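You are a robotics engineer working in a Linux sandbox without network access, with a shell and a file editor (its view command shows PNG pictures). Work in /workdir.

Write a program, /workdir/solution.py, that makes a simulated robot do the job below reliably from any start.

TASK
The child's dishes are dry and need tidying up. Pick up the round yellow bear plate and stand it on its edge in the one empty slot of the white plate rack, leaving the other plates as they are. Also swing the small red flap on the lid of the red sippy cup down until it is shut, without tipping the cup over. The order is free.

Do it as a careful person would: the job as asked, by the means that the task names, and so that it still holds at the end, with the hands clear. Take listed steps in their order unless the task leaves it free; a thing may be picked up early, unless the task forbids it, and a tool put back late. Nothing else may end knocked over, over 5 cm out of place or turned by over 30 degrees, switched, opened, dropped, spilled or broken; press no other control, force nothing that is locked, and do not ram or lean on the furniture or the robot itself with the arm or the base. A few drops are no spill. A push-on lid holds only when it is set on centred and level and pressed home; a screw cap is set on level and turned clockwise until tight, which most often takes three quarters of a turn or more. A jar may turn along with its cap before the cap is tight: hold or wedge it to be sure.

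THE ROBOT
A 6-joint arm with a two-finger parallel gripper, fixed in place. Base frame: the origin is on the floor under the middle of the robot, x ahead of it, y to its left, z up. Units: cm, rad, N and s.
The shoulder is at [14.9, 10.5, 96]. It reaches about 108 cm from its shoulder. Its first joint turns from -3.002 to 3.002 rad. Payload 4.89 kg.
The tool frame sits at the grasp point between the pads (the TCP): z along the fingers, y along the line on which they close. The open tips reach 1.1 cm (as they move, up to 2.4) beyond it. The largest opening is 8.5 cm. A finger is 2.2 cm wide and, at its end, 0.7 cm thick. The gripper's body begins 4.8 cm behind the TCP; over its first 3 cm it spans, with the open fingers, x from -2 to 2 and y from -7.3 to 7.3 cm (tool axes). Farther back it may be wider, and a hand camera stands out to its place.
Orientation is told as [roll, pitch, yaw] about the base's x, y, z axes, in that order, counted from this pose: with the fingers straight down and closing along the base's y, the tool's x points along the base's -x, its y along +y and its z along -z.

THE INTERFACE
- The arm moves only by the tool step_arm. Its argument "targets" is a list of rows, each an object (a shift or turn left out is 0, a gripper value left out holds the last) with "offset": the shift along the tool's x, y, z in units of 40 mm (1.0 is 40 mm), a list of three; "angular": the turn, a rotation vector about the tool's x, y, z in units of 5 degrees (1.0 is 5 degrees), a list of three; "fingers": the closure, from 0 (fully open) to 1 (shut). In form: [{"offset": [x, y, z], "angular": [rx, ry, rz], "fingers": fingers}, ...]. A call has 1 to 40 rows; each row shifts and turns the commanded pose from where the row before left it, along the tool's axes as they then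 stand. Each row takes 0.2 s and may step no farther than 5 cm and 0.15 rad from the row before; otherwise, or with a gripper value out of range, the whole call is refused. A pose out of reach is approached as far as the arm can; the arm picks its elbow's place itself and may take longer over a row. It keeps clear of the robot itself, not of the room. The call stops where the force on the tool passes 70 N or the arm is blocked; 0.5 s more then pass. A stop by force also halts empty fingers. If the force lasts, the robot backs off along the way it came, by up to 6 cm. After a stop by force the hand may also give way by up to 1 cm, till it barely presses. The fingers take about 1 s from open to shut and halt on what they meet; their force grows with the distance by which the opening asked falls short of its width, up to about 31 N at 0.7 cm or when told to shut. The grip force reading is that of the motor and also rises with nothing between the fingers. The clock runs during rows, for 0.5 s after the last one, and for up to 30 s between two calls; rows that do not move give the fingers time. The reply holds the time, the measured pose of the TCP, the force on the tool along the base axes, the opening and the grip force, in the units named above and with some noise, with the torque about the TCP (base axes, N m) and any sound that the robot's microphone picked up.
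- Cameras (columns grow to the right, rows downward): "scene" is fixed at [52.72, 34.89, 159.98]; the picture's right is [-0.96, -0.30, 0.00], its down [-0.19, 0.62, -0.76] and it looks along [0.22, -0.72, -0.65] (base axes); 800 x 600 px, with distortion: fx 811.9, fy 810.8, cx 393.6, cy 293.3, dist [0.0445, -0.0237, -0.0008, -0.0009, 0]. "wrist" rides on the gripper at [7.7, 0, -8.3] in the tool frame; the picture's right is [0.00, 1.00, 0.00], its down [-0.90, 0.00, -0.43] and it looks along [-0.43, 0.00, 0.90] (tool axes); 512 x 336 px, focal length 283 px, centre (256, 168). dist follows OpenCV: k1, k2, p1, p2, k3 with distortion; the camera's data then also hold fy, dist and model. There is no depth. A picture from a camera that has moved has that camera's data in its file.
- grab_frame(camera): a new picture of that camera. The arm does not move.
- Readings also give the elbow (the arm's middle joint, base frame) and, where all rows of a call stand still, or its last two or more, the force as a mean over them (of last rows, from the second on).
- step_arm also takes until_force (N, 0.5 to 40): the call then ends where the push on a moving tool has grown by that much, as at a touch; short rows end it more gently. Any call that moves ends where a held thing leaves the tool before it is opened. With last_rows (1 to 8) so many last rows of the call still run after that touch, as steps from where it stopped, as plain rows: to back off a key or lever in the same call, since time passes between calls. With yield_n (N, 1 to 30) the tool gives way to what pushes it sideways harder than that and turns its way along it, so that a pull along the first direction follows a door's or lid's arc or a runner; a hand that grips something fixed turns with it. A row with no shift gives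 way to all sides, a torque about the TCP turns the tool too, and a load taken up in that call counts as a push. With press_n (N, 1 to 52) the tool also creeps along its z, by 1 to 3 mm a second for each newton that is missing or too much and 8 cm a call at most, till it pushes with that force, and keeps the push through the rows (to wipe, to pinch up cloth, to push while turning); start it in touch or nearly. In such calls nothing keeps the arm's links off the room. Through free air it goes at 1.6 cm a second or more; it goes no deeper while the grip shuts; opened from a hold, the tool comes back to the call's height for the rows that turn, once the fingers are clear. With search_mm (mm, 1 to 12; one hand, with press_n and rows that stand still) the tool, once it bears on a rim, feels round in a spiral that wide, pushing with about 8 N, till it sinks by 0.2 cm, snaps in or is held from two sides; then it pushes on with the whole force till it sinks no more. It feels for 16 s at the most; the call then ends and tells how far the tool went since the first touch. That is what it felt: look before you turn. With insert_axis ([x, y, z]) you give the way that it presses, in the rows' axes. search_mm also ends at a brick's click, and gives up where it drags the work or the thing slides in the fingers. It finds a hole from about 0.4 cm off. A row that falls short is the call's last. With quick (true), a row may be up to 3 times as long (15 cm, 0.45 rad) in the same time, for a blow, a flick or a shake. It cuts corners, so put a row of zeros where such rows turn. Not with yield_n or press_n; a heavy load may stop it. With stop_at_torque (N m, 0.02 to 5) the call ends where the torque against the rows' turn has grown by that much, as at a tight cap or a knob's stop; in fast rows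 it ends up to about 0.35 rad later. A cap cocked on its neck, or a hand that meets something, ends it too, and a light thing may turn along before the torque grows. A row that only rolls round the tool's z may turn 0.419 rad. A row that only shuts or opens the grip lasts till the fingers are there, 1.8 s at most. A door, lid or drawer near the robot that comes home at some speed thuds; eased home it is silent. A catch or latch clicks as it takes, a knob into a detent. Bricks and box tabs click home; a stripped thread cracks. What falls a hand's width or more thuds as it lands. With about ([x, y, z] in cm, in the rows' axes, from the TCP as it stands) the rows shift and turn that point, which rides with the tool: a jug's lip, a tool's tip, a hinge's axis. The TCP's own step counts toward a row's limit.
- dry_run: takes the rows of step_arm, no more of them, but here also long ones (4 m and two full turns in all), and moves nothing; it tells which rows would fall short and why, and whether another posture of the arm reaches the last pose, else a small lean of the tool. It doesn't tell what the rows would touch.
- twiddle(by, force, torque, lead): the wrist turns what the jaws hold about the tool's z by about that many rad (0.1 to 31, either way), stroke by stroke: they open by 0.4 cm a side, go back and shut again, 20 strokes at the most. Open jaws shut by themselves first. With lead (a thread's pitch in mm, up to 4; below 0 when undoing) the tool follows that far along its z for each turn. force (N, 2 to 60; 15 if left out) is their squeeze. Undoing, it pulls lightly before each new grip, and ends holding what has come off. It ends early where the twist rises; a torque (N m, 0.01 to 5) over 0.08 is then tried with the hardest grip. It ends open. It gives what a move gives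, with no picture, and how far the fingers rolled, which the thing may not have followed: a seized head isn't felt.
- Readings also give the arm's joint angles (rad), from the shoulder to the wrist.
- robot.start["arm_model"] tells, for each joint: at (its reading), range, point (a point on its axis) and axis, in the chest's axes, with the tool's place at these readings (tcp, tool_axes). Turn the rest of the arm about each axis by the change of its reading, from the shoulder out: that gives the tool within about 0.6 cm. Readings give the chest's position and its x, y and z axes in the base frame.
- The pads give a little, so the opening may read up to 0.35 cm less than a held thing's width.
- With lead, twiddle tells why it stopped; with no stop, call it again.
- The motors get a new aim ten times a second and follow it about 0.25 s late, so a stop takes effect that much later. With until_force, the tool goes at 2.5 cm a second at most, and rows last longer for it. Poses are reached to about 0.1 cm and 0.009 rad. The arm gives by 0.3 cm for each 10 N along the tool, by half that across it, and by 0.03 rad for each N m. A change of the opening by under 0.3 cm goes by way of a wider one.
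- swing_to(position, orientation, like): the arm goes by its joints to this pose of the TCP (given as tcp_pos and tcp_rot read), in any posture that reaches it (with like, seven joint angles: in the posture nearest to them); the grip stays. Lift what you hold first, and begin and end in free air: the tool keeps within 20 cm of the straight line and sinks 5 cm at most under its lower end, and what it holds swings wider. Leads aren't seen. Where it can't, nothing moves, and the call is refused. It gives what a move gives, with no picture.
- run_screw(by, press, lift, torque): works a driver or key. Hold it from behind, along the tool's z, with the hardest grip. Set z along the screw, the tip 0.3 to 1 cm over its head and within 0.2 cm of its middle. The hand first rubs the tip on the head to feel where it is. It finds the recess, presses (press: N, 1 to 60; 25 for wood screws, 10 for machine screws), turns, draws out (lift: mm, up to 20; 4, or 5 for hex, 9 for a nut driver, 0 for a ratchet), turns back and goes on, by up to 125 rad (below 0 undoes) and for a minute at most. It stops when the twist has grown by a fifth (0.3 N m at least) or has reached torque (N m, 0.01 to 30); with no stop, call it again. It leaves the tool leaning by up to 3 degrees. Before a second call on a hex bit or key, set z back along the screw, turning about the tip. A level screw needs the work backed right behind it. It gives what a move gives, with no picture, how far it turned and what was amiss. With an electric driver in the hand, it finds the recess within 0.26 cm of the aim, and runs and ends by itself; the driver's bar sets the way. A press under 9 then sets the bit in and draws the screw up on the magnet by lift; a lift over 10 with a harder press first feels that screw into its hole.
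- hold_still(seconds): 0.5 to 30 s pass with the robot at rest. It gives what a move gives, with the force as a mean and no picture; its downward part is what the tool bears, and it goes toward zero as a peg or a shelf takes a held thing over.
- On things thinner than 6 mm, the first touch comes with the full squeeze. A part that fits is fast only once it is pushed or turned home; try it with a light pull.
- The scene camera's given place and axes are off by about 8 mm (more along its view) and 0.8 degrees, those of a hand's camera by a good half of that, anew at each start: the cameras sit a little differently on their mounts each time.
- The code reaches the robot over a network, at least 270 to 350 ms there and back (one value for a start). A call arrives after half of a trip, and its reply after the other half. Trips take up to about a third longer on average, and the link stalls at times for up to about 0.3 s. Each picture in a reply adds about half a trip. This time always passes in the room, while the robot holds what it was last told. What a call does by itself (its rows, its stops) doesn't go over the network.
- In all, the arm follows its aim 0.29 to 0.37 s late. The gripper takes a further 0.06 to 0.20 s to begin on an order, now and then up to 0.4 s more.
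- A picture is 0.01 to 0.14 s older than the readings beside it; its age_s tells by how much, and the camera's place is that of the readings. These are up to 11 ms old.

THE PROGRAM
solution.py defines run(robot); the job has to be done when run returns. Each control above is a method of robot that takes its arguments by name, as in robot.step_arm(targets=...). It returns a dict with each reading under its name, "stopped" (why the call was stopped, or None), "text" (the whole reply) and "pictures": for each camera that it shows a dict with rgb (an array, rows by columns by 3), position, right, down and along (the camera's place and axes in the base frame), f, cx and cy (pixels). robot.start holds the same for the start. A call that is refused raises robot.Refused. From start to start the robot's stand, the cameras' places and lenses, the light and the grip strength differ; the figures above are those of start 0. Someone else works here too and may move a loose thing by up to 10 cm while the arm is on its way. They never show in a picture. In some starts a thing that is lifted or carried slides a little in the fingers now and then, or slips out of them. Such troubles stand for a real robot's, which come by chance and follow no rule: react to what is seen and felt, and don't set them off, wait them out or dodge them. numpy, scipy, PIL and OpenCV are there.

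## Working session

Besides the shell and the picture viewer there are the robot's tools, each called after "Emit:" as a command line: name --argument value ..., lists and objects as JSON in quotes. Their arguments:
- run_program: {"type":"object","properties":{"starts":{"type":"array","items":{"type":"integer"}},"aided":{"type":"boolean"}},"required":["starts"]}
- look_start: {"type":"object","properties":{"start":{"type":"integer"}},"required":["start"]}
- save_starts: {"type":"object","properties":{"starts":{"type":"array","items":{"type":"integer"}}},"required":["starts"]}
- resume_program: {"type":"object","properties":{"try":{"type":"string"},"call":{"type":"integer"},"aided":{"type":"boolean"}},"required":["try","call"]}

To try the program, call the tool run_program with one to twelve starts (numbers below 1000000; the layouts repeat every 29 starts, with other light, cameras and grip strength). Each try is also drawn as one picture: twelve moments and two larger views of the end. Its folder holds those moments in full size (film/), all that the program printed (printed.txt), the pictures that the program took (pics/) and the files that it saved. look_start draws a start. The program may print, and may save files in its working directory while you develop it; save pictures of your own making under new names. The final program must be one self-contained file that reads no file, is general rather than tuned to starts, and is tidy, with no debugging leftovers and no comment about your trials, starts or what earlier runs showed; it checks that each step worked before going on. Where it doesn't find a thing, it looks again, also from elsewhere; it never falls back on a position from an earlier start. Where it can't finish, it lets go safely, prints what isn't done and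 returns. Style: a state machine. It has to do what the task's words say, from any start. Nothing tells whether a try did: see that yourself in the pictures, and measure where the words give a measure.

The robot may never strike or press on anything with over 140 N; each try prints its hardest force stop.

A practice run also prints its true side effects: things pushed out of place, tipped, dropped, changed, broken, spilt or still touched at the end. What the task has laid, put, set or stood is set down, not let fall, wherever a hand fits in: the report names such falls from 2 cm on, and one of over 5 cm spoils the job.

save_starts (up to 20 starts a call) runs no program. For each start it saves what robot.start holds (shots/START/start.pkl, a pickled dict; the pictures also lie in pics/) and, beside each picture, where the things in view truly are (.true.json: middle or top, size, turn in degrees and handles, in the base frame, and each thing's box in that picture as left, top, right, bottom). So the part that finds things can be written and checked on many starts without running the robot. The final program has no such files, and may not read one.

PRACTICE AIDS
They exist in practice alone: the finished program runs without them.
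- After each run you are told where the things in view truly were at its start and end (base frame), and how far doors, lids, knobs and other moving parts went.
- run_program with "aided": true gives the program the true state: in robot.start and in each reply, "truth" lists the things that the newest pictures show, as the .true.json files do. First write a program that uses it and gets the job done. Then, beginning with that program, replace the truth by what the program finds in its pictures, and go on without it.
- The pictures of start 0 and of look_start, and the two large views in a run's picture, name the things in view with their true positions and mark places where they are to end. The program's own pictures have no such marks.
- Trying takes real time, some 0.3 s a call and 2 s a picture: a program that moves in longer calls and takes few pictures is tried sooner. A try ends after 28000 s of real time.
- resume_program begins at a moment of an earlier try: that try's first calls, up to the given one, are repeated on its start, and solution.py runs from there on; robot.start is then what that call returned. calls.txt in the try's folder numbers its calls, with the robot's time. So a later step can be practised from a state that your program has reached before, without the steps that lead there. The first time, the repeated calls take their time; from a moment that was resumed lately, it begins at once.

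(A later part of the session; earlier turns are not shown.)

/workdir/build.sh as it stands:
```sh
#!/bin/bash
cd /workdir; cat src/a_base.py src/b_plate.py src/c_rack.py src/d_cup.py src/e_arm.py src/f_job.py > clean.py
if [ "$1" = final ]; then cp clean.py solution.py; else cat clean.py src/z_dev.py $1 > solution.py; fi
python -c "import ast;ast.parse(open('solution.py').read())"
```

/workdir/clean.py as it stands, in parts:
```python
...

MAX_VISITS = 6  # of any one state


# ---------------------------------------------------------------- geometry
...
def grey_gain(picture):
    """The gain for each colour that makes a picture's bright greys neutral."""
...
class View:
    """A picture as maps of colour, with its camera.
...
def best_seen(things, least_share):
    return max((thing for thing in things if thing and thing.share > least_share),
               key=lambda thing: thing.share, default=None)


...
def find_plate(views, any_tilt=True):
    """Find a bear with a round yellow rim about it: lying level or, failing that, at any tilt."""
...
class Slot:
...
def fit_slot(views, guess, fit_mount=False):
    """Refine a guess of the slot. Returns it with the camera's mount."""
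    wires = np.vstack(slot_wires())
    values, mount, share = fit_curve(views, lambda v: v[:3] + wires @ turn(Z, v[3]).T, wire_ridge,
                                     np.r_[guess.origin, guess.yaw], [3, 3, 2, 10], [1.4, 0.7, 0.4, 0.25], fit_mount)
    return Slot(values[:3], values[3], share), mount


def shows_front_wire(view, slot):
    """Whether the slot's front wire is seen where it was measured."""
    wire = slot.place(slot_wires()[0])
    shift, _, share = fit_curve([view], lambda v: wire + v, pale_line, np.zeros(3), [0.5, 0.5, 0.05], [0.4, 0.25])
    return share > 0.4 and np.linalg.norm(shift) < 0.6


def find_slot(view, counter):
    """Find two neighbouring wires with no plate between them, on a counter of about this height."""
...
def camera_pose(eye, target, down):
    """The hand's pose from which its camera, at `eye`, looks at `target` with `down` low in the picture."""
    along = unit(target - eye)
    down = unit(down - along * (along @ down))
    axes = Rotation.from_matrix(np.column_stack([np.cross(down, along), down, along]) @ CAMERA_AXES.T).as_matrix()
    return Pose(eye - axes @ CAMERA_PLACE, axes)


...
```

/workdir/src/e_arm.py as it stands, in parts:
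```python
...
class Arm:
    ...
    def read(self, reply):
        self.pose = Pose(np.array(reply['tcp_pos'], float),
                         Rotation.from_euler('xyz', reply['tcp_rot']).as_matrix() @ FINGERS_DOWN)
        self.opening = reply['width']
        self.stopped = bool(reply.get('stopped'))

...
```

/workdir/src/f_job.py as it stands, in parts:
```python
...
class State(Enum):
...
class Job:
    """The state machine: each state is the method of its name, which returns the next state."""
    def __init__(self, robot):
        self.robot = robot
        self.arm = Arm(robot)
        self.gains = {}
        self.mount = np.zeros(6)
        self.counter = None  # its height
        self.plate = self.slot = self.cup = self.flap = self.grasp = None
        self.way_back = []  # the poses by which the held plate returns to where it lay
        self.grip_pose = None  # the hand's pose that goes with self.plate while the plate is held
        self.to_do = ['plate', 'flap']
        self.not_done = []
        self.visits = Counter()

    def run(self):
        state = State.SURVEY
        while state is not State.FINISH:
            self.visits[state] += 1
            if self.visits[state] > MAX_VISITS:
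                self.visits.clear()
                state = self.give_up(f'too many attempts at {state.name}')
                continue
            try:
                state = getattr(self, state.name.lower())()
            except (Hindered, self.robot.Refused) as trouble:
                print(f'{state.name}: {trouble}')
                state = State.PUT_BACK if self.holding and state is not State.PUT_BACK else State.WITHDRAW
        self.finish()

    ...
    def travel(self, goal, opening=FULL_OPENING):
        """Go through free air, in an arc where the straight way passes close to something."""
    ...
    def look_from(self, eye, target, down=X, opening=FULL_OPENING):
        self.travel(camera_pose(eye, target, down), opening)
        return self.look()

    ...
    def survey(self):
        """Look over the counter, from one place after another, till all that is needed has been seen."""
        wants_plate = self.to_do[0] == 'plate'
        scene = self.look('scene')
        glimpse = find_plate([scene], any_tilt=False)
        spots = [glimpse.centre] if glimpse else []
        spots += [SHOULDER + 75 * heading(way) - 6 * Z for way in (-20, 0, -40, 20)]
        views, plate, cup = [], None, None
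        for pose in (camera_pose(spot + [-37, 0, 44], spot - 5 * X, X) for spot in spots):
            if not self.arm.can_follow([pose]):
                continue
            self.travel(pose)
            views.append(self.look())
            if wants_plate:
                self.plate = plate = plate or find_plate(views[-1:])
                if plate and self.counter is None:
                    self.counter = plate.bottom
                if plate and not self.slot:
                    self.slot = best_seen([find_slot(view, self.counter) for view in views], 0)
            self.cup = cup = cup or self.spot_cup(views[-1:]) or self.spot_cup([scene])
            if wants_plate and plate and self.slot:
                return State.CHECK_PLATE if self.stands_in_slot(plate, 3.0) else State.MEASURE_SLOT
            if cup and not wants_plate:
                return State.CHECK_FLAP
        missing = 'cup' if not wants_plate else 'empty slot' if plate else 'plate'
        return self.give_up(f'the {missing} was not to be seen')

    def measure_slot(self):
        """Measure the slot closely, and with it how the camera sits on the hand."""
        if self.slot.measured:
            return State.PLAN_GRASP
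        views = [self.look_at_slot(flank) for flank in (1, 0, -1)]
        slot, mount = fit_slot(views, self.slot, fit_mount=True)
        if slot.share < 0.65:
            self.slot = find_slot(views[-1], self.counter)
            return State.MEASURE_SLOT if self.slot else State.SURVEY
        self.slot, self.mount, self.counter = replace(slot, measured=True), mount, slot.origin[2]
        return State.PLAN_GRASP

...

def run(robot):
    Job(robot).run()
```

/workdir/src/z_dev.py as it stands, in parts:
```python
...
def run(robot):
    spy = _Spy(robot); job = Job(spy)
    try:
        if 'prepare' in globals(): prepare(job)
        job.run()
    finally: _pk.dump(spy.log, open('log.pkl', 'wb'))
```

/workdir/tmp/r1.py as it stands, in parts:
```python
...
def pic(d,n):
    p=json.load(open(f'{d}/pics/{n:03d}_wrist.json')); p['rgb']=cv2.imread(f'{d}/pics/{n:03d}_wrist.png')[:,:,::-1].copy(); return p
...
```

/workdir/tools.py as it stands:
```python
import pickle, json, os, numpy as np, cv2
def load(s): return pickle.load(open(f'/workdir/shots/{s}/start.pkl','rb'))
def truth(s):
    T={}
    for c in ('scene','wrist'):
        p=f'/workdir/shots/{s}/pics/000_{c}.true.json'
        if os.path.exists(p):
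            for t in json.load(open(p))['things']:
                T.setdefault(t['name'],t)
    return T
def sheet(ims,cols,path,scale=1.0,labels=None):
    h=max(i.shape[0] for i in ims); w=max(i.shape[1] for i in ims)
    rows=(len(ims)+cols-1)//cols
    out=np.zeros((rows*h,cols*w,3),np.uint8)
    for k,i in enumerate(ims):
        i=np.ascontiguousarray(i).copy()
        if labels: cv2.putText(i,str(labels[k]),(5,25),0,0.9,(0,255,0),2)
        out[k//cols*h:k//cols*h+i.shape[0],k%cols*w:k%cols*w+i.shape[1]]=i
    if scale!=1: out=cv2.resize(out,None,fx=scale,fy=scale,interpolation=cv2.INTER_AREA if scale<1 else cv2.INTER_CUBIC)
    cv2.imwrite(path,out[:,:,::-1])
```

```bash
cd /workdir && cat > tmp/r2.py <<'E'
import glob,os,re,time,pickle
src=open('/workdir/tmp/r1.py').read().split("if __name__")[0]; exec(src)
from multiprocessing import Pool
LAY={0:(0,0),1:(5,5),2:(-5,5)}
def load(d):
    ns=sorted(int(os.path.basename(f)[:3]) for f in glob.glob(d+'/pics/*_wrist.png'))[1:]
    P=[pic(d,n) for n in ns[:8]]
    k=next((i for i,p in enumerate(P) if abs(p['right'][2])>0.6),None)
    if k is None or k==0 or k+3>len(P): return None
    gain=grey_gain(P[0]); V=[View(p,gain,np.zeros(6)) for p in P[:k+3]]
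    eye=np.array(P[k+1]['position'])
    true=min((np.array([74.7+a,-35.9+b,88.]) for a,b in LAY.values()),key=lambda o:np.linalg.norm(o+[-21.5,0,29.5]-eye))
    return V[:k],V[k:k+3],true
DIRS=[d for r in ('017','021','022','024','029','030','031') for d in sorted(glob.glob(f'runs/{r}_start*'))]
OFF=[(0,0,-3),(0,0,-2),(0,0,-1.5),(0,0,-1),(0,0,1),(0,0,1.5),(0,0,2),(1,0,0),(-1,0,0),(1.5,0,0),(-1.5,0,0),(0,1,0),(0,-1,0),(0,2,0),(0,-2,0)]
def one(d):
    L=load(d)
    if not L: return None
    S,V,true=L
    pl=next(p for p in (find_plate([v]) for v in S) if p); g=best_seen([find_slot(v,pl.bottom) for v in S],0)
    ok=lambda s: s.share>0.65 and np.linalg.norm(s.origin-true)<0.5
    return d,g.origin-true,pl.bottom-88.8,ok(fit_slot(V,g,True)[0]),[ok(fit_slot(V,Slot(true+o,0.),True)[0]) for o in OFF]
if __name__=='__main__':
    with Pool(2) as Q: R=[r for r in Q.map(one,DIRS) if r]
    E=np.array([r[1] for r in R]); print(len(R),'guess error mean',E.mean(0),'sd',E.std(0),'min',E.min(0),'max',E.max(0))
    c=np.array([r[2] for r in R]); print('plate bottom error',c.mean(),c.std(),c.min(),c.max())
    print('failed',[r[0] for r in R if not r[3]])
    for o,f in zip(OFF,np.mean([r[4] for r in R],0)): print(o,'%.2f'%f,end='; ')
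E
time python tmp/r2.py
```

```text
56 guess error mean [ 0.28 -0.36 -0.47] sd [0.48 0.31 0.55] min [-0.95 -1.32 -1.6 ] max [1.14 0.3  0.72]
plate bottom error -0.48434416774595385 0.5844617170302785 -1.6575760444407877 0.6023415805794201
failed ['runs/031_start1011']
(0, 0, -3) 0.02; (0, 0, -2) 0.88; (0, 0, -1.5) 1.00; (0, 0, -1) 1.00; (0, 0, 1) 1.00; (0, 0, 1.5) 0.98; (0, 0, 2) 0.96; (1, 0, 0) 1.00; (-1, 0, 0) 1.00; (1.5, 0, 0) 1.00; (-1.5, 0, 0) 0.98; (0, 1, 0) 0.98; (0, -1, 0) 1.00; (0, 2, 0) 0.62; (0, -2, 0) 0.70; 
real	0m46.562s
user	1m30.073s
sys	0m0.528s
```

```bash
cd /workdir && python - <<'E'
def sub(path, old, new):
    s=open(path).read(); assert s.count(old)==1,(path,old,s.count(old)); open(path,'w').write(s.replace(old,new))
sub('src/c_rack.py','''def shows_front_wire(view, slot):''','''def fit_slot_closely(views, guess):
    """Fit the slot and the camera's mount together, setting out from several places about the guess."""
    shifts = [0 * Z, 1.5 * Z, -1.5 * Z, 3 * Z, -3 * Z, 1.5 * Y, -1.5 * Y]
    fits = [fit_slot(views, replace(guess, origin=guess.origin + shift), fit_mount=True) for shift in shifts]
    return max(fits, key=lambda fit: fit[0].share)


def shows_front_wire(view, slot):''')
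sub('src/f_job.py','''        slot, mount = fit_slot(views, self.slot, fit_mount=True)
        if slot.share < 0.65:
            self.slot = find_slot(views[-1], self.counter)
            return State.MEASURE_SLOT if self.slot else State.SURVEY
''','''        slot, mount = fit_slot_closely(views, self.slot)
        if slot.share < 0.65:
            self.slot = best_seen([find_slot(view, self.counter) for view in views], 0)
            return State.SURVEY
''')
sub('src/a_base.py','''MAX_VISITS = 6  # of any one state
''','''MAX_VISITS = 6  # of any one state
VIEW_SHIFTS = np.array([(0, 0, 0), (-1, 1, 0), (-1, -3, 2), (-3, 3, 0), (-3, -2, 3), (0, 0, 4)])  # one for each visit
''')
sub('src/f_job.py','''        self.visits = Counter()

''','''        self.visits = Counter()
        self.view_shift = VIEW_SHIFTS[0]  # makes a state look from elsewhere each time it is visited

''')
sub('src/f_job.py','''                continue
            try:
''','''                continue
            self.view_shift = VIEW_SHIFTS[self.visits[state] - 1]
            try:
''')
sub('src/f_job.py',"self.travel(camera_pose(eye, target, down), opening)","self.travel(camera_pose(eye + self.view_shift, target, down), opening)")
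sub('src/f_job.py',"""        for pose in (camera_pose(spot + [-37, 0, 44], spot - 5 * X, X) for spot in spots):
""","""        for spot in spots:
            pose = camera_pose(spot + [-37, 0, 44] + self.view_shift * [1, 4, 1], spot - 5 * X, X)
""")
s=open('src/z_dev.py').read()
s=s.replace("def run(robot):","""_M = []
def _note(name, pick):
    f = globals()[name]
    def g(*a, **k):
        out = f(*a, **k); _M.append((_S[0].state if _S else '', len(_S[0].log) if _S else 0, name, pick(out, a))); return out
    globals()[name] = g
_S = []
_pl = lambda p: p and (p.centre.copy(), p.normal.copy(), p.share)
_note('find_plate', lambda o, a: _pl(o)); _note('fit_plate', lambda o, a: _pl(o) + (a[1].centre.copy(),))
_note('find_slot', lambda o, a: o and (o.origin, o.yaw, o.share)); _note('fit_slot_closely', lambda o, a: (o[0].origin, o[0].yaw, o[0].share))
_note('find_cup', lambda o, a: o and (o.top, o.share)); _note('fit_cup', lambda o, a: (o.top, o.share, a[1].top))
_note('fit_flap', lambda o, a: o and (o.hinge, o.yaw, o.angle))
_note('fit_curve', lambda o, a: (o[0], o[2]) if a[2].__name__ == 'pale_line' else None)
def run(robot):""").replace("job = Job(spy)","job = Job(spy); _S.append(spy)").replace("finally: _pk.dump(spy.log, open('log.pkl', 'wb'))","finally: _pk.dump(spy.log, open('log.pkl', 'wb')); _pk.dump(_M, open('notes.pkl', 'wb'))")
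open('src/z_dev.py','w').write(s)
E
./build.sh; awk 'length>120{print FILENAME": "FNR}' clean.py
cat > tmp/r3.py <<'E'
exec(open('/workdir/tmp/r2.py').read().split("def one")[0])
def one(d):
    L=load(d)
    if not L: return None
    S,V,true=L
    pl=next(p for p in (find_plate([v]) for v in S) if p); g=best_seen([find_slot(v,pl.bottom) for v in S],0)
    t=time.time(); s,m=fit_slot_closely(V,g); t=time.time()-t
    hard=[fit_slot_closely(V,Slot(true+o,0.))[0] for o in ((0,0,-4),(0,0,3.5),(0,2.5,0),(-1,-1.5,-2.5),(2,0,0))]
    again=best_seen([find_slot(v,pl.bottom) for v in V],0)
    return np.r_[s.origin-true,s.yaw,s.share,t],[h.share>0.65 and np.linalg.norm(h.origin-true)<0.5 for h in hard],[h.share>0.65 and np.linalg.norm(h.origin-true)>=0.5 for h in hard],again is not None and np.linalg.norm(again.origin-true)<2.5
with Pool(2) as Q: R=[r for r in Q.map(one,DIRS) if r]
E=np.array([r[0] for r in R]); print(len(R),'dx dy dz yaw share time\n',E.mean(0),'\n',E.std(0),'\n',E.min(0),'\n',E.max(0))
print('hard ok',np.mean([r[1] for r in R],0),'false accept',np.mean([r[2] for r in R],0),'refind',np.mean([r[3] for r in R]))
E
time python tmp/r3.py
```

```text
56 dx dy dz yaw share time
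 [0.09 0.   0.02 0.03 0.87 0.5 ] 
 [0.07 0.03 0.07 0.19 0.01 0.03] 
 [-0.06 -0.07 -0.18 -0.52  0.81  0.45] 
 [0.27 0.05 0.19 0.41 0.89 0.59]
hard ok [1.   1.   0.98 0.89 1.  ] false accept [0. 0. 0. 0. 0.] refind 1.0
real	2m19.789s
user	4m34.425s
sys	0m0.654s
```

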